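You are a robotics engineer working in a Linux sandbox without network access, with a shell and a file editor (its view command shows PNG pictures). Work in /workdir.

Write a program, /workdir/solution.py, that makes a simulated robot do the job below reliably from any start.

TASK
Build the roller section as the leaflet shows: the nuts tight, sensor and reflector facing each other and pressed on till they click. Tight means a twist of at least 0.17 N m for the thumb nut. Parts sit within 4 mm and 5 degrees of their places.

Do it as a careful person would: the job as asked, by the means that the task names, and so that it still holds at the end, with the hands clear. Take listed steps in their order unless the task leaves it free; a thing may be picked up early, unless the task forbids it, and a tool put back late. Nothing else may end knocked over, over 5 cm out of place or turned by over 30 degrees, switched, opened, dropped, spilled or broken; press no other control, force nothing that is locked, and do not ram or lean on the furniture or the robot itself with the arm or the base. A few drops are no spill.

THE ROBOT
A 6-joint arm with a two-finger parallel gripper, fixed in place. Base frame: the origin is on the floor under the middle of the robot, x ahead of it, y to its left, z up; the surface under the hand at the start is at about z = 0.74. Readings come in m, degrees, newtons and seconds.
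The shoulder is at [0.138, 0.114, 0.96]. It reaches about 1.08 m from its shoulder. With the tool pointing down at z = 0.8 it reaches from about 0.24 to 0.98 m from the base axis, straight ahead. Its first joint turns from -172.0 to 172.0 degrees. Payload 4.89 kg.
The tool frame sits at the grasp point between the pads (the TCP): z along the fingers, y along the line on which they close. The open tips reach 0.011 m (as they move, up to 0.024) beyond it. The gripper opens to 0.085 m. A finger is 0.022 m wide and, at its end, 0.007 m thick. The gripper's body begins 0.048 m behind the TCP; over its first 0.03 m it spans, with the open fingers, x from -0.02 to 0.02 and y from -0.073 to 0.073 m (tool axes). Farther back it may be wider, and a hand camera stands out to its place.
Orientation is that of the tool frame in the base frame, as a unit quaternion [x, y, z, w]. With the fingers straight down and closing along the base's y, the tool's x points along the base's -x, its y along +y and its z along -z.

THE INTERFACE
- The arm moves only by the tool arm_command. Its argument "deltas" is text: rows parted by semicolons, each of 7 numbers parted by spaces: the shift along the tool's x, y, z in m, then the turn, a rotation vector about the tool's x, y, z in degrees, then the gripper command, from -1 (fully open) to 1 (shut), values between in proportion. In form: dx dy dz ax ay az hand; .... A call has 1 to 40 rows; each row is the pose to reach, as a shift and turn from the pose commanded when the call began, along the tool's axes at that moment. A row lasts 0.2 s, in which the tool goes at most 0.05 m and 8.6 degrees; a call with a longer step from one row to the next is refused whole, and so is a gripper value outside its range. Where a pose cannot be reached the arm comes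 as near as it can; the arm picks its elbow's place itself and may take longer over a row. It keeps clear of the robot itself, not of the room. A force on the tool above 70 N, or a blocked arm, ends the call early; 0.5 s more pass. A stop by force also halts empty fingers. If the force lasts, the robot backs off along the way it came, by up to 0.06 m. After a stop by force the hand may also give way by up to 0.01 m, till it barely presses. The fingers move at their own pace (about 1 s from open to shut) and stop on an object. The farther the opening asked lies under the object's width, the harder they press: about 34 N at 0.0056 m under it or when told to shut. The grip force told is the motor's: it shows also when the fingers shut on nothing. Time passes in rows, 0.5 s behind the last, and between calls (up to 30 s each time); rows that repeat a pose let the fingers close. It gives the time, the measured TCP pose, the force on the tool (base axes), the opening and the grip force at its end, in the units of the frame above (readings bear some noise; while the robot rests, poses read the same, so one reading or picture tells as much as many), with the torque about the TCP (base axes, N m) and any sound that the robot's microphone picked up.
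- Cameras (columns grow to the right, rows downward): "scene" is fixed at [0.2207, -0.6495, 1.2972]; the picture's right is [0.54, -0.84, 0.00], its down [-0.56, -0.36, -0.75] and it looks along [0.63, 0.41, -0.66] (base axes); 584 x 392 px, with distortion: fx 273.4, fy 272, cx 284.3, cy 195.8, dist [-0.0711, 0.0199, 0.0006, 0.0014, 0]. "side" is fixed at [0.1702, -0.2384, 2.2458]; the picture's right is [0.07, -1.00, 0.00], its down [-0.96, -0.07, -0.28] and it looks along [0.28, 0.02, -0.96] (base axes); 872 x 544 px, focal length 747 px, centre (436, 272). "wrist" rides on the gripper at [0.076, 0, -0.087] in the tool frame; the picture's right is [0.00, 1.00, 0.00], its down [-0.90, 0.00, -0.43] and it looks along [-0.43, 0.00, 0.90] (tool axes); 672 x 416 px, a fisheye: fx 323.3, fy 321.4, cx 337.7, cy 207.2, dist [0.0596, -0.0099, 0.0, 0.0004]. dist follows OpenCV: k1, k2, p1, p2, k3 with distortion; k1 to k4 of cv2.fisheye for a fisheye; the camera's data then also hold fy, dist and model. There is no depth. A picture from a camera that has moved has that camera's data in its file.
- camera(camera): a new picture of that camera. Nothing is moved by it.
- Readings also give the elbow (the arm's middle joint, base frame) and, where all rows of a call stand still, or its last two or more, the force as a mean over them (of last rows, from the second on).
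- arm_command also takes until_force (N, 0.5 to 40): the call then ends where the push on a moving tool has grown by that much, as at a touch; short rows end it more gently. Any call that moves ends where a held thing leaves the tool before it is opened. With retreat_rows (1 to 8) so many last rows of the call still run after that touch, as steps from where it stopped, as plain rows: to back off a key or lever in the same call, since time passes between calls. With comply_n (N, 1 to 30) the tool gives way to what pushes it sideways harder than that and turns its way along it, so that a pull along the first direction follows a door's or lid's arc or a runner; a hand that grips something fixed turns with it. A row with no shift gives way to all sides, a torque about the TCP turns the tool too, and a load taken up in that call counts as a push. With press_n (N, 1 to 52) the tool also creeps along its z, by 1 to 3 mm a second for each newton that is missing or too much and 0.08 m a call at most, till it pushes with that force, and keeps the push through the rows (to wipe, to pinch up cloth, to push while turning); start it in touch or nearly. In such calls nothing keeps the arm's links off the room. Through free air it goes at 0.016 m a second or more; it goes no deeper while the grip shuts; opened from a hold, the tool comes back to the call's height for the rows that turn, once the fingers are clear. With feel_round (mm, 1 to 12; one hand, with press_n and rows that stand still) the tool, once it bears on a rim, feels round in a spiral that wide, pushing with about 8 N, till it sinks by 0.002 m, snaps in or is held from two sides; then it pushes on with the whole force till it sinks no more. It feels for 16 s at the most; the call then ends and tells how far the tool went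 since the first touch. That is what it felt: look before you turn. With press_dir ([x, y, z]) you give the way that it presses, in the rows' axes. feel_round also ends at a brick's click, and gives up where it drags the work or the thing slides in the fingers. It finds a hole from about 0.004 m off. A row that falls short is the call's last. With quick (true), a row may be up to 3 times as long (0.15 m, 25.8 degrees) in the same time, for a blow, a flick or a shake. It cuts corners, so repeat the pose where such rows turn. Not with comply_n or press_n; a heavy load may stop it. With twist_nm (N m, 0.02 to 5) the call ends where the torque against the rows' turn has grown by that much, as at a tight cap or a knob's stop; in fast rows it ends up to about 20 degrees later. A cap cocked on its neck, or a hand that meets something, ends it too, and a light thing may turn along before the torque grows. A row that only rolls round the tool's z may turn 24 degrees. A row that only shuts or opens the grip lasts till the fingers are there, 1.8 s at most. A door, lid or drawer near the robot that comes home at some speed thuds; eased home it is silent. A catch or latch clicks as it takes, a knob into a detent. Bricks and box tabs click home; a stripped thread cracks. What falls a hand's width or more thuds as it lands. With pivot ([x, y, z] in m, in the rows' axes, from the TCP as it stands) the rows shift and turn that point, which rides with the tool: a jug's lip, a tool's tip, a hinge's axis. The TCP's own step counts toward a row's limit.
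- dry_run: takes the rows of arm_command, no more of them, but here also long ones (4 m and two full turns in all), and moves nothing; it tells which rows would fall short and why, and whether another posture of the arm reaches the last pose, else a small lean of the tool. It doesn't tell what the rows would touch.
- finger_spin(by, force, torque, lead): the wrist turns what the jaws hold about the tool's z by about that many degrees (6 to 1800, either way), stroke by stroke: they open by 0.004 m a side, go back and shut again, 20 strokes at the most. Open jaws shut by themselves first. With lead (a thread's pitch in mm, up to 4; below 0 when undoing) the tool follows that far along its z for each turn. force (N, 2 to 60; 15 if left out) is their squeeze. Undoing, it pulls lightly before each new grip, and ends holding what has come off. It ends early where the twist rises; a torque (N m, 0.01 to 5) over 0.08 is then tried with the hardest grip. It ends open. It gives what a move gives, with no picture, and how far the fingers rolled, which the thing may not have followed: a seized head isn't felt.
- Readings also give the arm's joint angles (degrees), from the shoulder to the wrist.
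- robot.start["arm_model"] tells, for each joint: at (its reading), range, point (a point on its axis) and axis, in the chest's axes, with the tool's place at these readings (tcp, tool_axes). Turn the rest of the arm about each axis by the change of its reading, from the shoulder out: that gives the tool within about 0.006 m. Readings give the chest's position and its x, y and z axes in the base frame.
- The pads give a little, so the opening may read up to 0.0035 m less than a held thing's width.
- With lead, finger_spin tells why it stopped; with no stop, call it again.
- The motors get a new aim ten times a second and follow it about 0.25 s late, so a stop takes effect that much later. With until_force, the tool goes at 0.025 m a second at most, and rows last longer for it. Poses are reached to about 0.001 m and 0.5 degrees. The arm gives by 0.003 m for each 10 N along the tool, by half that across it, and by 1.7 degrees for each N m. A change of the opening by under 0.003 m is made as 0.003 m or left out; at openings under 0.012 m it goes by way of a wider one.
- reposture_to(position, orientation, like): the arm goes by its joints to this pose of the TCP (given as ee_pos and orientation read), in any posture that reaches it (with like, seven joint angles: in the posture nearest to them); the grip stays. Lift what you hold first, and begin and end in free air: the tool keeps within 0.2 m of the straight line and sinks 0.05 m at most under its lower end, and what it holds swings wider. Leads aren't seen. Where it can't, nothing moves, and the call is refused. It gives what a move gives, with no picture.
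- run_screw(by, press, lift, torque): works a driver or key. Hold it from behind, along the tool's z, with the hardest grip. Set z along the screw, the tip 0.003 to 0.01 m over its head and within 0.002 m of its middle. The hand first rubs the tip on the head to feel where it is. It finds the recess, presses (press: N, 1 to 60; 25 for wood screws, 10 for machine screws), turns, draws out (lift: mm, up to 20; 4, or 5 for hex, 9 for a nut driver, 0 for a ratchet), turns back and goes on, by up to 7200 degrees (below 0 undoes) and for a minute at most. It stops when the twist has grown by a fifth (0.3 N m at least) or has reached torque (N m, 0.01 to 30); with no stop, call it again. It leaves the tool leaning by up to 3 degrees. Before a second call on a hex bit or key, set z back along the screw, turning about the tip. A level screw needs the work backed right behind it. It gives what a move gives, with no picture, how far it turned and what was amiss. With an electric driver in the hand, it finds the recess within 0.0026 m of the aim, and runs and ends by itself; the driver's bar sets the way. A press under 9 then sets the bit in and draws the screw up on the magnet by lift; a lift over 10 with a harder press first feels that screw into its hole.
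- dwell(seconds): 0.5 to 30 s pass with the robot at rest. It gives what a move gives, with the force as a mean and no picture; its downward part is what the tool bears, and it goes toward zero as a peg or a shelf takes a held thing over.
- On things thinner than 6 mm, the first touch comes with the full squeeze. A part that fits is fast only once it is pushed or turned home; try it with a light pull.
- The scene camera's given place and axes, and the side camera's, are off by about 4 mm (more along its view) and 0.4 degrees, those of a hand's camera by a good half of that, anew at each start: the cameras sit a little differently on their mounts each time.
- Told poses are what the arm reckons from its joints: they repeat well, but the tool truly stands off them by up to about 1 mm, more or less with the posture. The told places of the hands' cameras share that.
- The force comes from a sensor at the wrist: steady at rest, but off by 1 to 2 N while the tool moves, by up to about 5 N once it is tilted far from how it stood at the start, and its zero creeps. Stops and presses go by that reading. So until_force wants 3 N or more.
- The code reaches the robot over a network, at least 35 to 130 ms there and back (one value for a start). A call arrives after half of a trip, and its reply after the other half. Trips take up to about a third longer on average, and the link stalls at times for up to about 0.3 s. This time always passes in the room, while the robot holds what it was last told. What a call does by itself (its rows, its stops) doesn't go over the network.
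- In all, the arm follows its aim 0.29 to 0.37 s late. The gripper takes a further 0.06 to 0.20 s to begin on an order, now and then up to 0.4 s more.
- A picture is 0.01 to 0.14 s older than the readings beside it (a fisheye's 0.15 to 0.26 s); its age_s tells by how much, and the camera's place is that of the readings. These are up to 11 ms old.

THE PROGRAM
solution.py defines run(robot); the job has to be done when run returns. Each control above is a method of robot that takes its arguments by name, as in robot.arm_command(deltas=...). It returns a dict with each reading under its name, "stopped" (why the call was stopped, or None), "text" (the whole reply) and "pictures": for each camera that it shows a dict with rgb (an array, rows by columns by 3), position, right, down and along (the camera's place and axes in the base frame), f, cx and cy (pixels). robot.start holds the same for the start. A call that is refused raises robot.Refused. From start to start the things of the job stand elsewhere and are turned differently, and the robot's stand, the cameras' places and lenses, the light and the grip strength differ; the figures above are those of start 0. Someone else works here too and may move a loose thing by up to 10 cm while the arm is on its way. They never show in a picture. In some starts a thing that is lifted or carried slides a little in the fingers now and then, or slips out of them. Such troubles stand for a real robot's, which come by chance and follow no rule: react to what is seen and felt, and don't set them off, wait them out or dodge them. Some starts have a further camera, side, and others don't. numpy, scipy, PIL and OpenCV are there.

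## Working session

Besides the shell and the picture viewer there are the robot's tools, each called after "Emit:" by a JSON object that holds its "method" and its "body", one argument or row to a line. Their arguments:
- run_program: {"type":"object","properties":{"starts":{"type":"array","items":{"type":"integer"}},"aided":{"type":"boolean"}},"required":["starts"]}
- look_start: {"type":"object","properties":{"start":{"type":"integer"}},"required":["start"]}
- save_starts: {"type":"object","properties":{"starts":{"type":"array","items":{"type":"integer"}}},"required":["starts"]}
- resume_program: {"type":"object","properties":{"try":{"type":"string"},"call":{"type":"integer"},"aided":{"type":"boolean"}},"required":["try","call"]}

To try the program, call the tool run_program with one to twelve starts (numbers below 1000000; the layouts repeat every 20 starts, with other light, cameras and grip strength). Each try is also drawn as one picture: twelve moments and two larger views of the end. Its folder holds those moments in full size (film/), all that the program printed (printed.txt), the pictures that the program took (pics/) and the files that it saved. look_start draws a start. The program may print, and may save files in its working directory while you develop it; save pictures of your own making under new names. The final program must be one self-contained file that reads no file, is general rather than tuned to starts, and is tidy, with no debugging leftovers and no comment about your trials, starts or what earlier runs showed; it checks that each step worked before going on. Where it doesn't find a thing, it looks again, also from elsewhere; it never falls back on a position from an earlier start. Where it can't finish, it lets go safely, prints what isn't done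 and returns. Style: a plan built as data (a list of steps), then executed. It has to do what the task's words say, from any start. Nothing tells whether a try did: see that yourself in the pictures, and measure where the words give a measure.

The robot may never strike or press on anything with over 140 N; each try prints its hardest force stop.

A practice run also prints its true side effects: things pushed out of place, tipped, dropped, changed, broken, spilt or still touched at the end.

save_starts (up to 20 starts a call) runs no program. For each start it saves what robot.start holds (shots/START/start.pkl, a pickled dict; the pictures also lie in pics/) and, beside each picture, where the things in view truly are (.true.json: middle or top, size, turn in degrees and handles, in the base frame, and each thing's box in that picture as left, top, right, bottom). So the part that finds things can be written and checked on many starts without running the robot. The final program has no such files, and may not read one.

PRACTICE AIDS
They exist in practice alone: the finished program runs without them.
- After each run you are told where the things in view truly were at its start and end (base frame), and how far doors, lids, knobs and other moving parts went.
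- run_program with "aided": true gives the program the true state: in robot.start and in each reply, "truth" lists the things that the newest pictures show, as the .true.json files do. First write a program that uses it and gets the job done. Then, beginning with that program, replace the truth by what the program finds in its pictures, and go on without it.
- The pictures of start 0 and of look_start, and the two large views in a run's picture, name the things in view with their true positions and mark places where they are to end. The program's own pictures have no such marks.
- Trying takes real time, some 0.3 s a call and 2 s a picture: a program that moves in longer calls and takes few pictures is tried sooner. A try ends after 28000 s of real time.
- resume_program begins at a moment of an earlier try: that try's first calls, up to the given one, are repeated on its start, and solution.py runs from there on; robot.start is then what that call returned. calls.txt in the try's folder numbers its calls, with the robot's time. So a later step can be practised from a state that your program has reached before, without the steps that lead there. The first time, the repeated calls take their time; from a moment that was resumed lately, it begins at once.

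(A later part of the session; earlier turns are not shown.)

```bash
cd /workdir; cat src/f_find.py src/g_arm.py
```

```text
# ---------------------------------------------------------------- finding things

CELL = 0.0025


def plan_grid(low, high, level):
    x, y = np.meshgrid(np.arange(low[0], high[0], CELL), np.arange(low[1], high[1], CELL), indexing='ij')
    return np.dstack([x, y, np.full_like(x, level)])


def plan_of(views, grid, colours):
    """For each colour a map from above: 1 where it lies on the grid, -1 where it doesn't, 0 where unseen."""
    maps, total = np.zeros((len(colours), *grid.shape[:2]), np.float32), 1e-3
    for view in views:
        pixels = view.project(grid)
        weight = unit(view.eye - grid)[..., 2] ** 8 * view.shows(pixels)
        maps += [weight * (2 * view.shows(pixels, colour) - 1) for colour in colours]
        total = total + weight
    return np.float32(maps / total)


def stencils(shape, pose, yaws):
    """The thing's footprint and a rim round it, at each yaw, with weights that sum to one."""
    size = int(np.linalg.norm(apply(pose, shape.corners)[:, :2], axis=1).max() / CELL) + 5
    grid = plan_grid([-size * CELL] * 2, [(size + 0.5) * CELL] * 2, -0.001)
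    inside = shape.hides(apply(inverse(pose), grid.reshape(-1, 3)), apply(inverse(pose), 50 * Z), 0.0)
    inside = np.float32(inside.reshape(grid.shape[:2]))
    rim = cv2.dilate(inside, cv2.getStructuringElement(cv2.MORPH_ELLIPSE, (7, 7))) - inside
    for yaw in yaws:
        rotation = cv2.getRotationMatrix2D((size, size), yaw, 1.0)
        yield [cv2.warpAffine(part / part.sum(), rotation, part.shape) for part in (inside, rim)]


def candidates(kind, rest, views, area, bench, count, taken=(), shape=None, yaws=None):
    """The places (flat poses) within the area where the thing's footprint suits the maps best."""
    shape = shape or kind.shape
    yaws = np.arange(0, 180, kind.yaw_step) if yaws is None else yaws
    corners = apply(rest, shape.corners)
    border = np.linalg.norm(corners[:, :2], axis=1).max() + 0.01
    grid = plan_grid(area[0] - border, area[1] + border, bench + 0.4 * corners[:, 2].max())
    own, solid = plan_of(views, grid, (kind.colour, 'solid'))
    merit = np.array([cv2.filter2D((own + solid) / 2, -1, inside, borderType=cv2.BORDER_CONSTANT)
                      - 0.7 * cv2.filter2D(own, -1, rim, borderType=cv2.BORDER_CONSTANT)
                      for inside, rim in stencils(shape, rest, yaws)])
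    tinted = cv2.dilate(own, np.ones((7, 7))) > 0 if kind.colour != 'grey' else True
    best = merit.max(0) * ((grid[..., :2] >= area[0]) & (grid[..., :2] <= area[1])).all(2) * tinted
    for other, place in taken:
        best[best > 0.7] *= ~other.holds(apply(inverse(place), grid[best > 0.7]), 0.004)
    found = []
    while len(found) < count and best.max() > 0.7:
        cell = np.unravel_index(best.argmax(), best.shape)
        found.append(flat((*grid[cell][:2], bench), yaws[merit[:, cell[0], cell[1]].argmax()]))
        local = apply(inverse(found[-1] @ rest), grid.reshape(-1, 3))
        best[shape.holds(local, 0.012).reshape(best.shape) | (np.linalg.norm(grid - grid[cell], axis=2) < 0.02)] = 0
    return found


@dataclass
class Sighting:
    pose: np.ndarray
    merit: float
    likeness: float
    support: float


def best_views(views, shape, pose, count=2):
    """The views that show most of the thing, from close by and from above."""
    points = apply(pose, shape.points[::5])
    worth = [(view.shows(view.project(points)) * unit(view.eye - points)[:, 2] ** 2).mean()
             / view.grain(points.mean(0)) for view in views]
    return [views[i] for i in np.argsort(worth)[::-1][:count] if worth[i] >= 0.5 * max(worth)]


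def judge(kind, pose, views, hidden_by=(), **options):
    """Fits a guess to the pictures and rates the result."""
    views = best_views(views, kind.shape, pose)
    result = fit(kind.shape, pose, views, hidden_by=hidden_by, **options)
    alike = likeness(kind, result.pose, views, hidden_by)
    merit = (alike + 0.5 * result.support) * (1.0 if marks_agree(kind, result.pose, views) else 0.7)
    return Sighting(result.pose, merit, alike, result.support)


def find(kind, views, area, bench, count, hidden_by=()):
    """Sightings of things of a kind that rest on the bench within the area, the likeliest first."""
    rests = [kind.resting(rest) for rest in kind.rests]
    upright = [rest for rest in rests if len(rests) > 2 and abs(rest[2, 2]) > 0.9]
    lying = [rest for rest in rests if not any(rest is other for other in upright)]
    sightings = []
    for group, yaws in ((lying, (0, 180) if kind.yaw_step < 180 else (0,)), (upright, (0, 90, 180, 270))):
        for place in candidates(kind, group[0], views, area, bench, count, hidden_by) if group else ():
            trials = [judge(kind, place @ turn(Z, yaw) @ rest, views, hidden_by, outline=0.012)
                      for rest in group for yaw in yaws]
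            sightings.append(max(trials, key=lambda trial: trial.merit))
    return sorted(sightings, key=lambda sighting: -sighting.merit)


def find_bench(views, level):
    """The corners of the bench's top."""
    grid = plan_grid((0.15, -1.0), (1.4, 1.0), level)
    _, labels, sizes, _ = cv2.connectedComponentsWithStats(np.uint8(plan_of(views, grid, ('solid',))[0] < -0.5))
    top = grid[labels == 1 + sizes[1:, cv2.CC_STAT_AREA].argmax(), :2]
    return np.percentile(top, (0.3, 99.7), axis=0)


def find_leaflet(views, area, bench):
    """The leaflet, by the lower edge of its sheet, which faces the robot."""
    places = candidates(THE_LEAFLET, np.eye(4), views, area + [(0.15, 0.2), (-0.05, -0.2)], bench, 6,
                        shape=LEAFLET_FOOT, yaws=np.arange(-135, -44, 3))
    sightings = [judge(THE_LEAFLET, place, views, search=0.006, outline=0.03) for place in places]
    return sorted(sightings, key=lambda sighting: -sighting.support)


def find_rack(views, area, bench):
    """The full rack, by the brake roller that lies in one of its slots."""
    seat = shift(z=RACK_LEVEL * MM)
    sightings = []
    for place in candidates(BRAKE_ROLLER, seat, views, area, bench, 2):
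        place = judge(BRAKE_ROLLER, place @ seat, views, search=0.008).pose @ inverse(seat)
        sightings += [judge(THE_RACK, place @ shift(x * MM), views, outline=0.006) for x in SLOTS]
    return sorted(sightings, key=lambda sighting: -sighting.merit)


# ---------------------------------------------------------------- the arm

FULL_OPENING = 0.085
CAMERA = np.array([0.076, 0.0, -0.087])
CAMERA_TILT = 25.4


def tip_reach(opening):
    """How far the finger tips stand beyond the TCP."""
    return 0.0572 * math.sqrt(1 - (opening / 0.1143 - 0.1) ** 2) - 0.0329


class Kinematics:
    """Joint angles and wrist places for a tool pose, in the posture that the arm starts in."""

    def __init__(self, start):
        model = start['arm_model']
        points, side = np.array(model['point']), np.array(model['axis'][1])
        self.base = points[0] + start['chest position']
        self.upper, self.fore = (np.linalg.norm(np.cross(points[b] - points[a], side)) for a, b in ((1, 3), (3, 4)))
        self.link = abs((points[6] - points[5]) @ model['axis'][5])
        self.offset = side @ (points[6] - points[0])
        self.hand = (model['tcp'] - points[5]) @ model['tool_axes'][2]
        self.limits = np.array(model['range'])[[0, 1, 3, 4, 5, 6]]

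    def solve(self, pose):
        """The six angles and the places of elbow and wrist joints, or None beyond the arm's length."""
        fingers = pose[:3, 2]
        wrist = pose[:3, 3] - self.hand * fingers - self.base
        pan = math.atan2(wrist[1], wrist[0]) - math.asin(min(1.0, self.offset / math.hypot(*wrist[:2])))
        out, side = np.array([math.cos(pan), math.sin(pan), 0]), np.array([-math.sin(pan), math.cos(pan), 0])
        across = unit(np.cross(side, fingers))
        second = wrist + self.link * across
        ahead, up = second @ out, second[2]
        cosine = (ahead ** 2 + up ** 2 - self.upper ** 2 - self.fore ** 2) / (2 * self.upper * self.fore)
        if abs(cosine) >= 1:
            return None
        elbow = math.acos(cosine)
        shoulder = math.atan2(ahead, up) - math.atan2(self.fore * math.sin(elbow), self.upper + self.fore * cosine)
        pitch = shoulder + elbow - math.atan2(across[2], -across @ out)
        roll = math.atan2(-across @ pose[:3, 1], across @ pose[:3, 0])
        angles = np.degrees([pan, shoulder, elbow, pitch, math.acos(side @ fingers), roll])
        joint = self.upper * (out * math.sin(shoulder) + Z * math.cos(shoulder))
        return angles, self.base + np.array([joint, second - side * self.offset, second, wrist])

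    def reaches(self, pose, margin=1.0):
        """Whether the pose is well inside the joints' ranges and away from stretched postures."""
        solution = self.solve(pose)
        if solution is None:
            return False
        room = np.minimum(solution[0] - self.limits[:, 0], self.limits[:, 1] - solution[0])
        return bool((room > margin * np.array([5, 5, 16, 8, 5, 4])).all() and 22 < solution[0][4] < 158)

    def line(self, start, goal, step=0.04, swing=7.5):
        """Poses along a straight way that turns the wrist round the side on which it has room."""
        ends = []
        for pose in (start, goal):
            axis = np.cross(-Z, pose[:3, 2])
            lean = unit(axis) * math.atan2(np.linalg.norm(axis), -pose[2, 2])
            yaw = heading(-(twist(np.r_[0, 0, 0, -lean]) @ pose)[:3, 0])
            solution = self.solve(pose)
            near = solution[0][0] - solution[0][5] if solution else ends[0][6] if ends else yaw
            ends.append(np.r_[pose[:3, 3], lean, near + wrap(yaw - near)])
        change = ends[1] - ends[0]
        angle = math.hypot(math.degrees(np.linalg.norm(change[3:6])), change[6])
        count = max(1, math.ceil(max(np.linalg.norm(change[:3]) / step, angle / swing) - 1e-6))
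        values = ends[0] + np.arange(1, count + 1)[:, None] / count * change
        return [twist(v[:6]) @ hand_pose((0, 0, 0), v[6]) for v in values]


class Arm:
    """Moves the tool to poses in the base frame and keeps the latest readings."""

    def __init__(self, robot):
        self.robot = robot
        self.kinematics = Kinematics(robot.start)
        self.jaws = -1.0
        self.sounds = ''
        self.take(robot.start)

    def take(self, reply):
        self.reply = reply
        self.pose = shift(*reply['ee_pos'])
        self.pose[:3, :3] = Rotation.from_quat(reply['orientation']).as_matrix()
        self.opening = reply['opening']
        self.force = np.array(reply.get('mean force', reply['contact_force']))
        self.sounds += str(reply.get('sound', ''))
        return reply

    def send(self, poses, **options):
        """Runs one row for each pose; tells whether the arm went all the way without a stop."""
        origin = self.pose
        for first in range(0, len(poses), 40):
            batch = poses[first:first + 40]
            steps = [untwist(inverse(origin) @ pose) for pose in batch]
            rows = '; '.join(' '.join('%.5f' % v for v in (*s[:3], *np.degrees(s[3:]), self.jaws)) for s in steps)
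            if self.take(self.robot.arm_command(deltas=rows, **options))['stopped']:
                return False
            origin = batch[-1]
        return gap(self.pose, origin)[0] < 0.01

    def path(self, waypoints, **pace):
        poses = [self.pose]
        for waypoint in waypoints:
            poses += self.kinematics.line(poses[-1], waypoint, **pace)
        return poses[1:]

    def move(self, *waypoints, step=0.04, swing=7.5, **options):
        poses = self.path(waypoints, step=step, swing=swing)
        return self.send(poses + poses[-1:] * 2, **options)

    def feel(self, way, force):
        """Goes slowly by that shift; tells whether it got there without a touch."""
        count = math.ceil(np.linalg.norm(way) / 0.002)
        return self.send([shift(*way * k / count) @ self.pose for k in range(1, count + 1)], until_force=force)

    def settle(self, goal, within, degrees, point=np.zeros(3)):
        """Brings a point of the tool to its place at the goal pose, closer than the arm's own steps do.

        Those steps vary a little in size, so that each small swing out and back ends somewhere else.
        """
        for _ in range(24):
            askew = np.degrees(untwist(goal @ inverse(self.pose))[3:])
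            miss = apply(goal, point) - apply(self.pose, point)
            if abs(askew[2]) > degrees or np.linalg.norm(askew[:2]) > 0.55:
                target, swing = goal, goal @ turn(Z, 1.0)
            elif np.linalg.norm(miss[:2]) > within or abs(miss[2]) > 1.2 * MM:
                target = shift(*miss) @ self.pose
                swing = shift(1.5 * MM, 1.5 * MM) @ target
            else:
                return
            self.send([swing, target, target])

    def set_opening(self, opening):
        self.jaws = float(np.clip(1 - 2 * opening / FULL_OPENING, -1, 1))
        self.send([self.pose])
```

```bash
cd /workdir; cat src/h_scene.py src/i_worker.py
```

```text
# ---------------------------------------------------------------- what stands where, and what the hand clears

def block_points(x, y, z, pitch):
    """Points on the surface of a block given by its three ranges (mm)."""
    axes = [np.linspace(low, high, 1 + math.ceil((high - low) / pitch)) for low, high in (x, y, z)]
    points = np.stack(np.meshgrid(*axes), -1).reshape(-1, 3)
    return points[((points == points.min(0)) | (points == points.max(0))).any(1)] * MM


BALL = unit(block_points((-1, 1), (-1, 1), (-1, 1), 0.5))
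HAND_BODY = np.vstack([block_points((-20, 20), (-63, 63), (-78, -48), 12),
                       block_points((-38, 38), (-48, 48), (-150, -78), 14),
                       block_points((38, 98), (-28, 28), (-120, -70), 12),
                       block_points((-42, 42), (-42, 42), (-240, -150), 22)])


def finger_points(opening):
    tip, inner = tip_reach(opening) / MM, opening / 2 / MM
    finger = np.vstack([block_points((-11, 11), (inner, inner + 7.5), (tip - 14, tip), 5),
                        block_points((-11, 11), (inner, inner + 10.5), (tip - 24, tip - 16), 6),
                        block_points((-11, 11), (inner, inner + 14), (tip - 36, tip - 26), 7),
                        block_points((-14, 14), (inner, inner + 31), (-70, tip - 36), 10)])
    return np.vstack([finger, finger * (1, -1, 1)])


@dataclass(eq=False)
class Part:
    kind: Kind
    pose: np.ndarray

    @property
    def middle(self):
        return middle_of(self.kind.shape, self.pose)


@dataclass
class Grip:
    """A tool pose at which to shut the fingers on a part, and the part's pose in the tool's axes then."""
    pose: np.ndarray
    held: np.ndarray
    width: float
    opening: float
    lean: float
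    roll: float
    cost: float


def grips_on(part, level, leans, rolls):
    """Ways to grip a part where it rests, leaning about the line between the pads or rolled across it."""
    for site in part.kind.sites:
        across, point = part.pose[:3, :3] @ site.across, apply(part.pose, np.array(site.point) * MM)
        if abs(across[2]) > 0.2:
            continue
        width = site.width * MM
        opening = width + (0.008 if part.kind.shape is ROLLER else 0.015)
        for side, lean, roll in itertools.product((-90, 90), leans, rolls):
            square = hand_pose(point, heading(across) + side, lean)
            pose = flat(point, heading(across) + side) @ turn(X, roll) @ turn(Y, 180 - lean)
            corner = 0.011 * abs(pose[2, 0]) + (opening / 2 + 0.007) * abs(pose[2, 1])
            depth = min(site.depth * MM, (point[2] - level - site.floor * MM - corner) / -pose[2, 2])
            back = shift(z=depth - tip_reach(width))
            cost = site.cost + 0.5 * abs(lean) + 1.5 * abs(roll)
            yield Grip(pose @ back, inverse(square @ back) @ part.pose, width, opening, lean, roll, cost)


@dataclass
class Scene:
    kinematics: Kinematics
    level: float = 0.74
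    area: np.ndarray = None
    frame: np.ndarray = None
    fixtures: list = field(default_factory=list)
    loose: list = field(default_factory=list)
    fitted: list = field(default_factory=list)

    def assembly(self):
        """The parts that sit on the frame, as shapes with poses."""
        return [(kind.shape, self.frame @ seat) for kind, seat in self.fitted]

    def obstacles(self, without=None):
        frame = [] if self.frame is None else [(FRAME, self.frame)] + self.assembly()
        return frame + self.fixtures + [(part.kind.shape, part.pose) for part in self.loose if part is not without]

    def touches(self, points, margin, without=None):
        low, high = points.min(0) - margin, points.max(0) + margin
        for shape, pose in self.obstacles(without):
            corners = apply(pose, shape.corners)
            if (corners.max(0) > low).all() and (corners.min(0) < high).all():
                near = points[points[:, 2] < corners[:, 2].max() + margin]
                if shape.holds(apply(inverse(pose), near), margin).any():
                    return True
        return False

    def admits(self, pose, opening, margin, without=None, load=None):
        """Whether the arm reaches the pose with its fingers and load that far from all things."""
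        if not self.kinematics.reaches(pose):
            return False
        wrist = self.kinematics.solve(pose)[1][1:]
        body = np.vstack([apply(pose, HAND_BODY), (wrist[:, None] + 0.06 * BALL).reshape(-1, 3)])
        ends = apply(pose, finger_points(opening) if load is None else np.vstack([finger_points(opening), load]))
        return (body[:, 2].min() > self.level + 0.015 and ends[:, 2].min() > self.level + margin - 0.004
                and not self.touches(ends, margin, without) and not self.touches(body, max(margin, 0.012), without))

    def route(self, start, goal, opening, load=None):
        """Waypoints from one pose in free air to another, no higher than they have to be."""
        inward = unit((self.kinematics.base - (start[:3, 3] + goal[:3, 3]) / 2) * (1, 1, 0))
        lowest = min(start[2, 3], goal[2, 3])
        for margin, height, detour in itertools.product((0.018, 0.008), np.arange(0, 0.32, 0.02), (0, 0.08, 0.16)):
            ends = [raised(pose, max(0, lowest + height - pose[2, 3])) for pose in (start, goal)]
            line = self.kinematics.line(*ends)
            waypoints = [ends[0], shift(*inward * detour) @ line[len(line) // 2], ends[1]] if detour else ends
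            poses = [pose for a, b in zip(waypoints, waypoints[1:]) for pose in self.kinematics.line(a, b, 0.02)]
            risers = self.kinematics.line(start, ends[0], 0.02) + self.kinematics.line(ends[1], goal, 0.02)
            if (all(self.admits(pose, opening, margin, load=load) for pose in poses)
                    and all(self.admits(pose, opening, 0.002, load=load) for pose in risers)):
                return waypoints + [goal]
        return None


# ---------------------------------------------------------------- looking, carrying, picking up

# Where the camera goes to see the whole bench: x, y and the tool's lean.
OVERVIEWS = ((0.62, 0.22, -14), (0.62, -0.08, -14), (0.44, -0.40, -18), (0.60, -0.45, -10), (0.66, -0.42, 10),
             (0.66, -0.08, 8))
OTHER_OVERVIEWS = ((0.74, 0.25, 0), (0.46, 0.15, -20), (0.44, -0.15, -20), (0.45, -0.60, -15), (0.64, -0.55, 10),
                   (0.76, -0.25, 0))
OVERVIEW_HEIGHT = 0.45
IN_FINGERS = (0.004, 0.0002, 0.004, 0.003, 0.1, 0.002)
FRAME_PLAY = (0.005, 0.005, 0.0005, 0.002, 0.002, 0.03)


class Setback(Exception):
    """Something went wrong that another attempt may mend."""


def eye_pose(eye, yaw, lean):
    return hand_pose(eye, yaw, lean) @ shift(*-CAMERA)


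def around(point, radius):
    return point[:2] + np.array([[-radius], [radius]])


class Worker:
    """The arm, its camera and what is known of the bench."""

    def __init__(self, robot):
        self.robot = robot
        self.arm = Arm(robot)
        self.scene = Scene(self.arm.kinematics)
        self.mount, self.bench_colour = np.eye(4), None
        self.part = self.held = self.width = None

    def look(self):
        picture = self.robot.camera(camera='wrist')['pictures']['wrist']
        view = View(picture, self.arm.opening, self.mount, self.bench_colour)
        self.bench_colour = view.bench_colour
        keep_state(self)  # dev
        return view

    def load(self):
        """Points of the held part in the tool's axes."""
        return apply(self.held, self.part.kind.shape.hull) if self.part else None

    def travel(self, goal):
        waypoints = self.scene.route(self.arm.pose, goal, self.arm.opening, self.load())
        if waypoints is None:
            raise Setback('there is no free way for the hand')
        pace = dict(step=0.025, swing=5.0) if self.part else {}
        if not self.arm.move(*waypoints, **pace):
            raise Setback('the arm was stopped on its way')

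    def overview(self, stations):
        views = []
        for x, y, lean in stations:
            self.travel(eye_pose((x, y, self.scene.level + OVERVIEW_HEIGHT), 0.4 * heading((x, y)), lean))
            views.append(self.look())
        return views

    def search(self, what, finder, views):
        """The finder's result from these views, or else with further ones."""
        result = finder(views)
        if not result:
            views += self.overview(OTHER_OVERVIEWS)
            result = finder(views)
        if not result:
            raise Setback('the %s cannot be found' % what)
        return result

    def survey(self, counts):
        """Finds the frame, calibrates the camera on it, and finds everything else."""
        scene = self.scene
        self.arm.set_opening(FULL_OPENING)
        views = self.overview(OVERVIEWS)
        scene.area = find_bench(views, scene.level)
        trace('bench', scene.area.ravel())  # dev
        scene.frame = self.search('frame', lambda v: [s for s in find(THE_FRAME, v, scene.area, scene.level, 2)
                                                      if s.support > 0.4], views)[0].pose
        leaflet = self.search('leaflet', lambda v: [s for s in find_leaflet(v, scene.area, scene.level)
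                                                    if s.support > 0.3], views)[0].pose
        scene.fixtures = [(LEAFLET, leaflet)]
        close = []
        for yaw in (30, 110, -130, -50):
            yaw += heading(scene.frame[:3, 3])
            self.travel(flat(scene.frame[:3, 3], yaw) @ eye_pose((-0.05, 0, 0.31), 0, 0))
            close.append(self.look())
        scene.frame = fit(FRAME, scene.frame, close, outline=0.01).pose
        self.mount, scene.frame = calibrate(close + best_views(views, FRAME, scene.frame, 3), scene.frame, self.mount)
        trace('mount', untwist(self.mount) * 1e3, 'frame', scene.frame[:3, 3], heading(scene.frame[:, 0]))  # dev
        for view in views:
            view.pose = view.told @ self.mount
        rack = self.search('rack', lambda v: [s for s in find_rack(v, scene.area, scene.level) if s.likeness > 0.88],
                           views)[0].pose
        scene.fixtures.append((RACK, rack))
        seats = [rack @ shift(x * MM, 0, RACK_LEVEL * MM) for x in SLOTS]
        brake = max(seats, key=lambda seat: likeness(BRAKE_ROLLER, seat, best_views(views, ROLLER, seat)))
        scene.loose = [Part(BRAKE_ROLLER if seat is brake else STEEL_ROLLER, seat) for seat in seats]
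        for kind, count in counts.items():
            if kind.shape is not ROLLER:
                scene.loose += self.search(kind.name, lambda v: self.parts_in(v, kind, count), views)
        trace('loose', [(p.kind.name, p.middle.round(4)) for p in scene.loose])  # dev

    def sightings(self, views, kind, area, count):
        others = [(shape, pose) for shape, pose in self.scene.obstacles()
                  if not any(pose is part.pose for part in self.scene.loose)]
        found = find(kind, views, area, self.scene.level, count, others)
        trace('sightings', kind.name, [(s.pose[:2, 3].round(4), round(s.likeness, 2), round(s.support, 2)) for s in found])  # dev
        kept = []
        for sighting in found:
            middle = middle_of(kind.shape, sighting.pose)
            apart = all(np.linalg.norm(middle - other.middle) > 0.02 for other in kept)
            if sighting.likeness > 0.72 and sighting.support > 0.35 and apart:
                kept.append(Part(kind, sighting.pose))
        return kept

    def parts_in(self, views, kind, count):
        found = self.sightings(views, kind, self.scene.area, 2 * count + 1)
        return found[:count] if len(found) >= count else None

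    def locate(self, part):
        """Measures a loose part from close by."""
        view = self.look()
        if part.kind.shape is ROLLER:
            sighting = judge(part.kind, part.pose, [view], self.scene.obstacles(part))
            trace('roller', (sighting.pose - part.pose)[:3, 3] * 1e3, sighting.likeness, sighting.support)  # dev
            part.pose = sighting.pose
        else:
            found = self.sightings([view], part.kind, around(part.middle, 0.02), 1)
            if not found:
                raise Setback('the %s is no longer where it was' % part.kind.name)
            trace('located', (found[0].middle - part.middle) * 1e3)  # dev
            part.pose = found[0].pose
        sketch('locate', view, [(part.kind.shape, part.pose)])  # dev

    def pick(self, part, choose):
        """Takes a part by the grip that choose gives for it once it has been seen from close by."""
        arm = self.arm
        grip = choose(part)
        for _ in range(4):
            hover = grip.pose @ shift(z=-0.07)
            arm.jaws = -1.0
            self.travel(hover)
            self.locate(part)
            grip = choose(part)
            if gap(hover, grip.pose @ shift(z=-0.07))[0] < 0.015 and gap(hover, grip.pose)[1] < 20:
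                break
        trace('grip', part.kind.name, grip.lean, grip.roll, grip.width, grip.pose[:3, 3])  # dev
        arm.set_opening(grip.opening)
        above = grip.pose @ shift(z=-0.035)
        arm.move(above)
        arm.settle(above, 0.4 * MM, 0.4)
        if not arm.feel(grip.pose[:3, 3] - above[:3, 3], 8):
            raise Setback('a finger met something beside the %s' % part.kind.name)
        arm.set_opening(0)
        if not -0.0045 < arm.opening - grip.width < 0.002:
            raise Setback('the fingers did not shut squarely on the %s' % part.kind.name)
        self.scene.loose.remove(part)
        self.part, self.held, self.width = part, grip.held, grip.width
        arm.move(raised(arm.pose, 0.04), step=0.008)
        return grip

    def measure_held(self, view):
        result = fit(self.part.kind.shape, self.arm.pose @ self.held, [view], IN_FINGERS, self.arm.pose, search=0)
        held = inverse(self.arm.pose) @ result.pose
        trace('held', untwist(held @ inverse(self.held)) * 1e3, result.support, result.count)  # dev
        self.held = held

    def measure_frame(self, view):
        hidden_by = self.scene.assembly() + ([(self.part.kind.shape, self.arm.pose @ self.held)] if self.part else [])
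        pivot = shift(*self.arm.pose[:2, 3], self.scene.level + RAIL_TOP * MM)
        result = fit(FRAME, self.scene.frame, [view], FRAME_PLAY, pivot, hidden_by)
        trace('frame', untwist(inverse(pivot) @ result.pose @ inverse(self.scene.frame) @ pivot) * 1e3, result.support, result.count)  # dev
        self.scene.frame = result.pose
        sketch('frame', view, [(FRAME, result.pose)] + hidden_by[-1:])  # dev

    def release(self, opening):
        self.arm.set_opening(opening)
        self.part = None
        self.arm.move(self.arm.pose @ shift(z=-0.05), step=0.01)
```

```bash
cd /workdir; cat dev/e4.py dev/log.py dev/core.py dev/mk dev/mont.py
```

```text
def direct(w, seats):
    def choose(part):
        best = None
        for grip in sorted(grips_on(part, w.scene.level, (0,), (0,)), key=lambda g: g.cost):
            if w.scene.admits(grip.pose, grip.opening, 0.001, part):
                for seat in seats:
                    goal = w.scene.frame @ seat @ inverse(grip.held)
                    if w.scene.admits(goal, grip.opening, 0.001):
                        k = w.scene.kinematics
                        cost = grip.cost + 0.02 * (abs(k.solve(goal)[0][5]) + abs(k.solve(grip.pose)[0][5]))
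                        if best is None or cost < best[0]: best = cost, grip, seat
        w.seat = best[2]
        return best[1]
    return choose

def bring(w, seat, look, clear, within, degrees):
    w.travel(raised(w.scene.frame @ seat @ inverse(w.held), look))
    v = w.look(); w.measure_held(v); w.measure_frame(v)
    goal = w.scene.frame @ seat @ inverse(w.held)
    w.arm.move(raised(goal, clear)); w.arm.settle(raised(goal, clear), within, degrees, w.held[:3, 3])
    trace('settled', untwist(inverse(raised(goal, clear)) @ w.arm.pose) * 1e3)
    return goal

def run(robot):
    robot = Logged(robot)
    try:
        w = Worker(robot)
        w.survey({SIDE_GUIDE: 2, THUMB_NUT: 4, BEAM_SENSOR: 1, THE_REFLECTOR: 1})
        trace([(t['name'], t['centre']) for t in robot.truth or []])
        for x in (50, -100, -50, 0, 100):
            kind = BRAKE_ROLLER if x == 50 else STEEL_ROLLER
            part = [p for p in w.scene.loose if p.kind is kind][0]
            seat = shift(x * MM, 0, AXLE_LEVEL * MM)
            w.pick(part, direct(w, [seat, seat @ turn(Z, 180)]))
            goal = bring(w, w.seat, 0.03, 0.017, 0.5 * MM, 0.25)
            w.arm.feel(-0.020 * Z, 6)
            trace('depth', (w.arm.pose - goal)[:3, 3] * 1e3)
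            w.release(0.038); w.scene.fitted.append((kind, seat))
        for seat in (shift(0, 0.093, RAIL_TOP * MM), turn(Z, 180) @ shift(0, 0.093, RAIL_TOP * MM)):
            part = [p for p in w.scene.loose if p.kind is SIDE_GUIDE][0]
            w.pick(part, direct(w, [seat]))
            goal = bring(w, w.seat, 0.03, 0.018, 0.3 * MM, 0.1)
            w.arm.feel(-0.021 * Z, 6)
            trace('depth', (w.arm.pose - goal)[:3, 3] * 1e3)
            w.release(0.02); w.scene.fitted.append((SIDE_GUIDE, seat))
        for sx, sy in STUDS[:1]:
            part = min([p for p in w.scene.loose if p.kind is THUMB_NUT], key=lambda p: np.linalg.norm(p.middle))
            seat = shift(sx * MM, sy * MM, STUD_TOP * MM)
            w.pick(part, direct(w, [seat @ turn(Z, a) for a in range(0, 360, 30)]))
            goal = bring(w, w.seat, 0.03, 0.004, 0.3 * MM, 1)
            w.arm.feel(-0.012 * Z, 4)
            trace('depth', (w.arm.pose - goal)[:3, 3] * 1e3)
            w.look()
            for k in range(4):
                w.arm.take(robot.finger_spin(by=1800, force=15, torque=0.25, lead=0.8))
                trace('depth', (w.arm.pose - goal)[:3, 3] * 1e3)
                w.look()
    finally:
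        robot.save()


import pickle as _pickle
np.set_printoptions(precision=4, suppress=True, linewidth=220)
_T = {'f': None, 'n': 0}
def _fmt(x):
    if isinstance(x, (list, tuple)): return "(" + " ".join(_fmt(y) for y in x) + ")"
    if isinstance(x, np.ndarray): return "[" + " ".join("%.4g" % round(y, 4 if abs(x).max() < 1.5 else 2) for y in x.ravel()) + "]"
    return "%.3g" % x if isinstance(x, (float, np.floating)) and abs(x) < 100 else str(x)
def trace(*a):
    if _T['f'] is None: _T['f'] = open('trace.txt', 'w', buffering=1)
    print('%3d' % _T['n'], *[_fmt(x) for x in a], file=_T['f'])
def sketch(name, view, items):
    sc = 2
    im = cv2.resize((255 * (view.rgb[:, :, ::-1] / 255.) ** 0.8).astype(np.uint8), None, fx=sc, fy=sc, interpolation=cv2.INTER_CUBIC)
    for k, (shape, pose) in enumerate(items):
        _, uv, _ = visible_edges(view, shape, pose, items[k + 1:])
        for u, v in uv:
            cv2.circle(im, (int(round(((u + .5) * sc - .5) * 16)), int(round(((v + .5) * sc - .5) * 16))), 12, (0, 255, 0) if k == 0 else (255, 0, 255), -1, cv2.LINE_AA, 4)
    cv2.imwrite('sk_%03d_%s.jpg' % (_T['n'], name), im)
_STATES = {}
def keep_state(w):
    sc = w.scene
    _STATES[_T['n']] = dict(k=len(_STATES), opening=w.arm.opening, tool=w.arm.pose, mount=w.mount, colour=w.bench_colour, frame=sc.frame, area=sc.area,
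        held=w.held, part=w.part and w.part.kind.name, loose=[(p.kind.name, p.pose) for p in sc.loose], fitted=[(k.name, s) for k, s in sc.fitted], fixtures=[p for _, p in sc.fixtures])
class Logged:
    def __init__(self, robot):
        self._r = robot; self.start = robot.start; self.Refused = robot.Refused; self.log = []; self.truth = robot.start.get('truth')
    def __getattr__(self, name):
        f = getattr(self._r, name)
        def call(**kw):
            r = f(**kw); _T['n'] += 1
            self.log.append((_T['n'], name, kw, {k: v for k, v in r.items() if k != 'pictures'}))
            if r.get('truth'): self.truth = r['truth']
            extra = [l for l in r['text'].split('\n') if l and l.split(':')[0] not in ('time_s','ee_pos','orientation','contact_force','mean force','ft_torque','opening','grasp_force','joint angles','elbow','chest position','chest axes',"joints allow a turn about the tool's z of",'taken')]
            opts = {k: v for k, v in kw.items() if k != 'deltas'}
            if name != 'camera' and (extra or opts):
                trace('   >', name.replace('arm_command', ''), opts, 't', r.get('time_s'), str(r.get('ee_pos')), 'F', r.get('contact_force'), 'T', r.get('ft_torque'), 'o', r.get('opening'), [e.replace(': the force on the tool changed by as much as was asked; the commanded pose now lies on the row\'s line, as far along as the tool got', ' (touch)') for e in extra])
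            return r
        return call
    def save(self):
        _pickle.dump(self.log, open('log.pkl', 'wb')); _pickle.dump(_STATES, open('states.pkl', 'wb'))
import glob,sys
sys.path.insert(0,'/workdir/dev')
exec(compile(''.join(open(f).read() for f in sorted(glob.glob('/workdir/src/*.py'))),'solution','exec'))
from tools import load,pics,stack
np.set_printoptions(precision=4,suppress=True,linewidth=200)
def draw(view,items,sc=2,crop=None,reach=None,gamma=0.8):
    im=cv2.resize((255*(view.rgb[:,:,::-1]/255.)**gamma).astype(np.uint8),None,fx=sc,fy=sc,interpolation=cv2.INTER_CUBIC)
    for shape,pose in items:
        p,t=shape.edges(apply(inverse(pose),view.eye)); uv=view.project(apply(pose,p)); ok=view.shows(uv)
        for (u,v),o in zip(uv,ok):
            cv2.circle(im,(int(round(((u+.5)*sc-.5)*16)),int(round(((v+.5)*sc-.5)*16))),14,(0,255,0) if o else (0,0,255),-1,cv2.LINE_AA,4)
    if crop is not None:
        if isinstance(crop,int):
            c=view.project(apply(items[0][1],items[0][0].corners.mean(0))); c=np.clip(c,crop,np.array([672,416])-crop).astype(int); crop=(c[0]-crop,c[1]-crop,c[0]+crop,c[1]+crop)
        im=im[crop[1]*sc:crop[3]*sc,crop[0]*sc:crop[2]*sc]
    return im
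import json,pickle
def truth(start):
    T={}
    for c in ['side','scene','wrist']:
        for t in json.load(open(f'/workdir/shots/{start%20}/pics/000_{c}.true.json'))['things']: T[(t['name'],tuple(t['centre']))]=t
    out=[]
    for (n,c),t in T.items():
        if n=='roller frame': out.append((n,FRAME,flat((c[0],c[1],0.74),t['yaw'])))
        elif n.endswith('roller'): out.append((n,ROLLER,flat(c,t['yaw'])))
        elif n=='side guide': out.append((n,GUIDE,flat((c[0],c[1],0.74),t['yaw'])))
        elif n=='thumb nut': out.append((n,NUT,flat((c[0],c[1],0.74))))
        elif n=='beam sensor': out.append((n,SENSOR,flat(c,t['yaw'])@turn(X,90)@shift(z=-.045)))
        elif n=='reflector': out.append((n,REFLECTOR,flat(c,t['yaw'])@turn(X,96)@shift(z=-.046)))
    return out
def maskpic(v):
    im=np.zeros_like(v.rgb)
    for k,c in [('solid',(70,70,70)),('grey',(160,160,160)),('dark',(255,0,255)),('blue',(255,80,0)),('green',(0,200,0)),('yellow',(0,220,220)),('red',(0,0,255))]:
        im[v.colours[k]]=c
    im[~v.clear]//=3
    return im
def trace(*a): print(*a)
def sketch(*a): pass
def keep_state(w): pass
KINDS={k.name:k for k in list(globals().values()) if isinstance(k,Kind)}
def rundir(run): return sorted(glob.glob(f'/workdir/runs/{run}*'))[-1]
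def states(run): return pickle.load(open(rundir(run)+'/states.pkl','rb'))
def moment(run,n,mount=None):
    S=states(run); s=S[n]; f=sorted(glob.glob(rundir(run)+'/pics/*wrist.png'))[1+s['k']]
    v=View(load(f),s['opening'],s['mount'] if mount is None else mount,s['colour'])
    sc=Scene(None); sc.frame=s['frame']; sc.area=s['area']; sc.loose=[Part(KINDS[k],p) for k,p in s['loose']]; sc.fitted=[(KINDS[k],p) for k,p in s['fitted']]; sc.fixtures=list(zip((LEAFLET,RACK),s['fixtures']))
    return v,sc,s
def vdict(v):
    return dict(rgb=v.rgb,position=v.eye,right=v.pose[:3,0],down=v.pose[:3,1],along=v.pose[:3,2],dist=v.lens,f=v.focal[0],fy=v.focal[1],cx=v.centre[0],cy=v.centre[1])
#!/bin/bash
cd /workdir; cat src/*.py dev/log.py "$@" > solution.py; python3 -m py_compile solution.py
import sys,cv2,numpy as np,os
# mont.py out cols scale files...
out,cols,sc=sys.argv[1],int(sys.argv[2]),float(sys.argv[3])
ims=[]
for f in sys.argv[4:]:
    crop=None
    if ':' in f:
        f,c=f.split(':'); crop=[int(x) for x in c.split(',')]
    im=cv2.imread(f)
    if crop: im=im[crop[1]:crop[3],crop[0]:crop[2]]
    im=cv2.resize(im,None,fx=sc,fy=sc,interpolation=cv2.INTER_CUBIC if sc>1 else cv2.INTER_AREA)
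    cv2.putText(im,os.path.basename(f)[:-4],(4,14),0,0.5,(255,0,255),1)
    ims.append(im)
h=max(i.shape[0] for i in ims); w=max(i.shape[1] for i in ims)
rows=(len(ims)+cols-1)//cols
M=np.zeros((rows*h,cols*w,3),np.uint8)
for k,i in enumerate(ims): M[k//cols*h:k//cols*h+i.shape[0],k%cols*w:k%cols*w+i.shape[1]]=i
cv2.imwrite(out,M)
```

```bash
cd /workdir; ls runs; cat runs/010*/trace.txt | cut -c1-260 | head -120; ls runs/010*
```

```text
002_start0
003_start16
004_start7
005_start21
005_start22
005_start23
005_start24
005_start25
005_start28
005_start29
005_start31
005_start35
005_start37
005_start38
005_start39
006_start0
007_start0
008_start0
009_start0
010_start0
 13 bench [0.385 -0.84 1.17 0.55]
 21 mount [-2 0.44 0.59 3.59 0.9 -2.69] frame [0.5649 -0.1553 0.7408] -91.7
 21 sightings side guide (([0.7066 -0.4927] 1 0.87) ([0.5766 -0.3885] 1 0.8) ([1.097 -0.2528] 0 0))
 21 sightings thumb nut (([0.5669 -0.5614] 0.9 0.73) ([0.6749 -0.6159] 0.89 0.72) ([0.7758 -0.2437] 0.87 0.71) ([0.5021 -0.6252] 0.86 0.64) ([0.4733 -0.13] 0.41 0.27) ([0.6557 -0.2184] 0 0.54) ([1.13 -0.0375] 0 0) ([1.13 -0.0625] 0 0) ([1.115 -0.25] 0 0))
 21 sightings sensor (([0.8099 -0.6512] 0.96 0.75) ([0.8099 -0.6512] 0.96 0.75) ([0.8127 -0.64] 0.55 0.27) ([0.8485 -0.5893] 0.47 0.34) ([0.8334 -0.6242] 0.34 0.21))
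 21 sightings reflector (([0.4998 -0.5352] 0.98 0.64) ([0.4887 -0.5207] 0.66 0.27) ([0.4564 -0.4963] 0.66 0.24) ([0.9103 -0.0394] 0.31 0.31))
 21 loose ((steel roller [0.5798 0.0653 0.7644]) (steel roller [0.5797 0.1153 0.7644]) (steel roller [0.5796 0.1653 0.7644]) (brake roller [0.5795 0.2153 0.7644]) (steel roller [0.5794 0.2653 0.7643]) (side guide [0.7066 -0.4927 0.7545]) (side guide [0.5766 -0
 21 ((roller frame (0.565 -0.156 0.77)) (steel roller (0.58 0.264 0.764)) (steel roller (0.58 0.114 0.764)) (steel roller (0.58 0.066 0.764)) (brake roller (0.58 0.214 0.764)) (steel roller (0.58 0.164 0.764)) (side guide (0.577 -0.389 0.755)) (side guide (0.7
 23 roller [0.0498 -0.0484 0.1546] 0.991 0.666
 23 grip brake roller 0 0 0.03 [0.5795 0.2152 0.776]
 28    >  {'until_force': 8} t 73.9 [0.5797, 0.2153, 0.7763] F (0.5 -0.4 0.7) T (0.08 0.09 0) o 0.0379 ()
 32 held [-0.31 0.56 -0.51 -1.45 30.69 0.48] 0.347 260
 32 frame [0.0774 0.2924 0.2768 -0.3983 0.7189 0.1823] 0.746 888
 36 settled [-0.25 -0.38 -0.24 -1.16 2.25 0.89]
 37    >  {'until_force': 6} t 90.4 [0.5634, -0.2061, 0.7939] F (0.4 0 -0.7) T (0 0.05 0) o 0.0295 (stopped in row 9 (touch))
 37 depth [0.23 -0.49 3.85]
 41 roller [-0.15 1.84 0.15] 0.763 0.688
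 41 grip steel roller 0 0 0.03 [0.5796 0.0671 0.7761]
 46    >  {'until_force': 8} t 107.5 [0.5801, 0.0671, 0.7767] F (0 -1.5 0.6) T (0.15 0.03 -0.01) o 0.0379 ()
 50 held [0.1 0.41 -0.18 -1.05 20.16 0.97] 0.458 255
 50 frame [0.0132 -0.2777 -0.0356 0.9764 -0.4175 0.1201] 0.733 650
 51 settled [0.01 -0.08 -0.69 2.42 4.08 3.45]
 52    >  {'until_force': 6} t 118.3 [0.5682, -0.0557, 0.7908] F (-0.3 -0.1 0.2) T (0.01 -0.08 0.02) o 0.0295 (stopped in row 10 (touch))
 52 depth [0.1776 0.1213 0.39]
 56 roller [-0.0468 0.544 0.0352] 0.787 0.616
 56 grip steel roller 0 0 0.03 [0.5797 0.1158 0.776]
 60    >  {'until_force': 8} t 133.5 [0.5799, 0.1161, 0.7756] F (-0.4 0.1 0.2) T (0 -0.04 0) o 0.0377 ()
 62    >  {} t 136.9 [0.5801, 0.1161, 0.8163] F (0.3 -0.1 -0.1) T (0.02 0.08 -0.01) o 0 (stopped in row 7: the held thing left the tool; the commanded pose is now the measured one)
 64 held [-0.63 0.11 -1.77 -0.23 65.85 0.73] 0.247 208
 64 frame [0.0477 0.093 -0.0131 0.1599 -0.1115 -0.6891] 0.72 811
 65 settled [-0.23 0.39 -0.48 0.69 -0.14 2.51]
 66    >  {'until_force': 6} t 144.9 [0.5664, -0.1056, 0.785] F (0 0.4 0.4) T (-0.03 0.02 0.02) o 0 ()
 66 depth [0.41 -0.22 -3.7]
 70 roller [-0.0728 0.1414 0.0046] 0.785 0.634
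 70 grip steel roller 0 0 0.03 [0.5795 0.1654 0.7759]
 74    >  {'until_force': 8} t 161.2 [0.5796, 0.1651, 0.776] F (-0.2 0.4 1) T (-0.04 0 -0.01) o 0.0377 ()
 78 held [-0.23 0.42 -0.27 -1.07 22.37 0.96] 0.443 254
 78 frame [0.0777 -0.02 -0.074 -0.4857 0.5465 0.1215] 0.692 625
 81 settled [0.2601 0.193 0.4816 -0.0697 -0.0868 -1.097]
 82    >  {'until_force': 6} t 176.2 [0.5648, -0.1557, 0.791] F (-1.6 1.4 4.8) T (-0.01 0.21 -0.1) o 0.0295 (stopped in row 10 (touch))
 82 depth [-0.0437 0.0003 0.9128]
 86 roller [0.0045 0.3978 0.0797] 0.728 0.664
 86 grip steel roller 0 0 0.03 [0.5794 0.2657 0.776]
 89    >  {'until_force': 8} t 191.6 [0.5794, 0.266, 0.7759] F (0 0 0.8) T (0.02 0.01 -0.01) o 0.0384 ()
 93 held [-0.19 0.33 -0.64 -0.85 15.68 0.61] 0.459 252
 93 frame [0.1076 0.209 0.0676 -0.2847 0.0857 0.1553] 0.727 379
 94 settled [0.19 -0.15 -0.21 0.06 7.16 -1.29]
 95    >  {'until_force': 6} t 205.3 [0.5619, -0.2554, 0.793] F (0.1 0.3 2.1) T (0.07 0.38 -0.07) o 0.0295 (stopped in row 10 (touch))
 95 depth [-0.09 -0.04 3.31]
 99 sightings side guide (([0.7077 -0.4923] 1 0.86))
 99 located [1.045 0.3975 0.1238]
 99 grip side guide 0 0 0.005 [0.7088 -0.4849 0.7733]
102    >  {'until_force': 8} t 220.5 [0.709, -0.4853, 0.773] F (-0.2 -0.3 0.4) T (0.06 -0.01 -0.01) o 0.0199 ()
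106 held [1.73 -0.04 0.31 0.26 14.56 0.35] 0.76 169
106 frame [-0.3134 -0.4628 0.3039 0.1592 1.199 -0.2672] 0.729 473
117 settled [0.31 -0.02 0.25 0.45 -3.11 1.29]
118    >  {'until_force': 6} t 247.3 [0.6501, -0.157, 0.8202] F (-0.4 -1.6 5) T (-0.39 0 -0.02) o 0.0048 ()
118 depth [-0.2925 -0.6065 -0.4573]
122 sightings side guide (([0.577 -0.388] 1 0.86))
122 located [0.378 0.4968 0.1101]
122 grip side guide 0 0 0.005 [0.5778 -0.3805 0.7733]
126    >  {'until_force': 8} t 265.5 [0.5778, -0.3805, 0.7733] F (0 0.2 0.3) T (0.01 0.01 -0.01) o 0.0204 ()
130 held [0.31 0.52 -0.84 -1.14 5.41 2.15] 0.743 171
130 frame [0.792 0.0317 -0.1259 0.1259 0.0743 1.085] 0.804 268
134 settled [0.14 -0.02 0.37 2.66 1.52 1.36]
135    >  {'until_force': 6} t 282.6 [0.4794, -0.1526, 0.8201] F (0.2 -0.2 0.8) T (0.2 0.08 0.05) o 0.0048 (stopped in row 11 (touch))
135 depth [-0.3193 0.6366 0.4275]
139 sightings thumb nut (([0.5674 -0.5607] 0.9 0.64))
139 located [0.511 0.695 0.0086]
139 grip thumb nut 0 0 0.025 [0.5674 -0.5607 0.7664]
144    >  {'until_force': 8} t 301.1 [0.5674, -0.5613, 0.7664] F (0.1 0.4 0.5) T (-0.03 0.03 0.01) o 0.0408 ()
148 held [-0.53 0.08 0.82 -0.24 3.61 0] 0.487 73
148 frame [-0.352 -0.0034 -0.018 -0.3793 -0.0155 -1.13] 0.732 417
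154 settled [0.18 0.3 0.22 2.6 -1.29 3.08]
155    >  {'until_force': 4} t 320.8 [0.4759, -0.0224, 0.8252] F (0 0 1.1) T (0.06 0.02 0) o 0.0247 (stopped in row 6 (touch))
155 depth [0.2 0.15 -3.92]
157    > finger_spin {'by': 1800, 'force': 15, 'torque': 0.25, 'lead': 0.8} t 387.6 [0.4764, -0.0225, 0.8241] F (0.1 0 -0.6) T (0.04 0.03 0) o 0.0377 (fingers rolled: 1040.0 strokes: 7)
157 depth [0.7 0.05 -5.02]
159    > finger_spin {'by': 1800, 'force': 15, 'torque': 0.25, 'lead': 0.8} t 453.0 [0.4772, -0.0224, 0.8246] F (0.7 0.2 -0.7) T (-0.01 0.1 0.01) o 0.0377 (fingers rolled: 900.0 strokes: 6)
159 depth [1.5 0.15 -4.52]
161    > finger_spin {'by': 1800, 'force': 15, 'torque': 0.25, 'lead': 0.8} t 489.8 [0.4764, -0.0221, 0.8249] F (0 0.3 -0.4) T (-0.04 0.01 -0.02) o 0.0372 (fingers rolled: 232.0 strokes: 4 stopped: the twist at the wrist rose to the torque asked for)
161 depth [0.7 0.45 -4.22]
163    > finger_spin {'by': 1800, 'force': 15, 'torque': 0.25, 'lead': 0.8} t 502.4 [0.4765, -0.0222, 0.8249] F (-0.1 -0.3 -0.4) T (0.07 -0.01 -0.03) o 0.0365 (fingers rolled: 5.0 strokes: 2 stopped: the twist at the wrist rose to the torque asked for)
163 depth [0.8 0.35 -4.22]
calls.txt
film
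film.png
log.pkl
pics
printed.txt
sk_023_locate.jpg
sk_032_frame.jpg
sk_041_locate.jpg
sk_050_frame.jpg
sk_056_locate.jpg
sk_064_frame.jpg
sk_070_locate.jpg
sk_078_frame.jpg
sk_086_locate.jpg
sk_093_frame.jpg
sk_099_locate.jpg
sk_106_frame.jpg
sk_122_locate.jpg
sk_130_frame.jpg
sk_139_locate.jpg
sk_148_frame.jpg
solution.py
states.pkl
trace.txt
```

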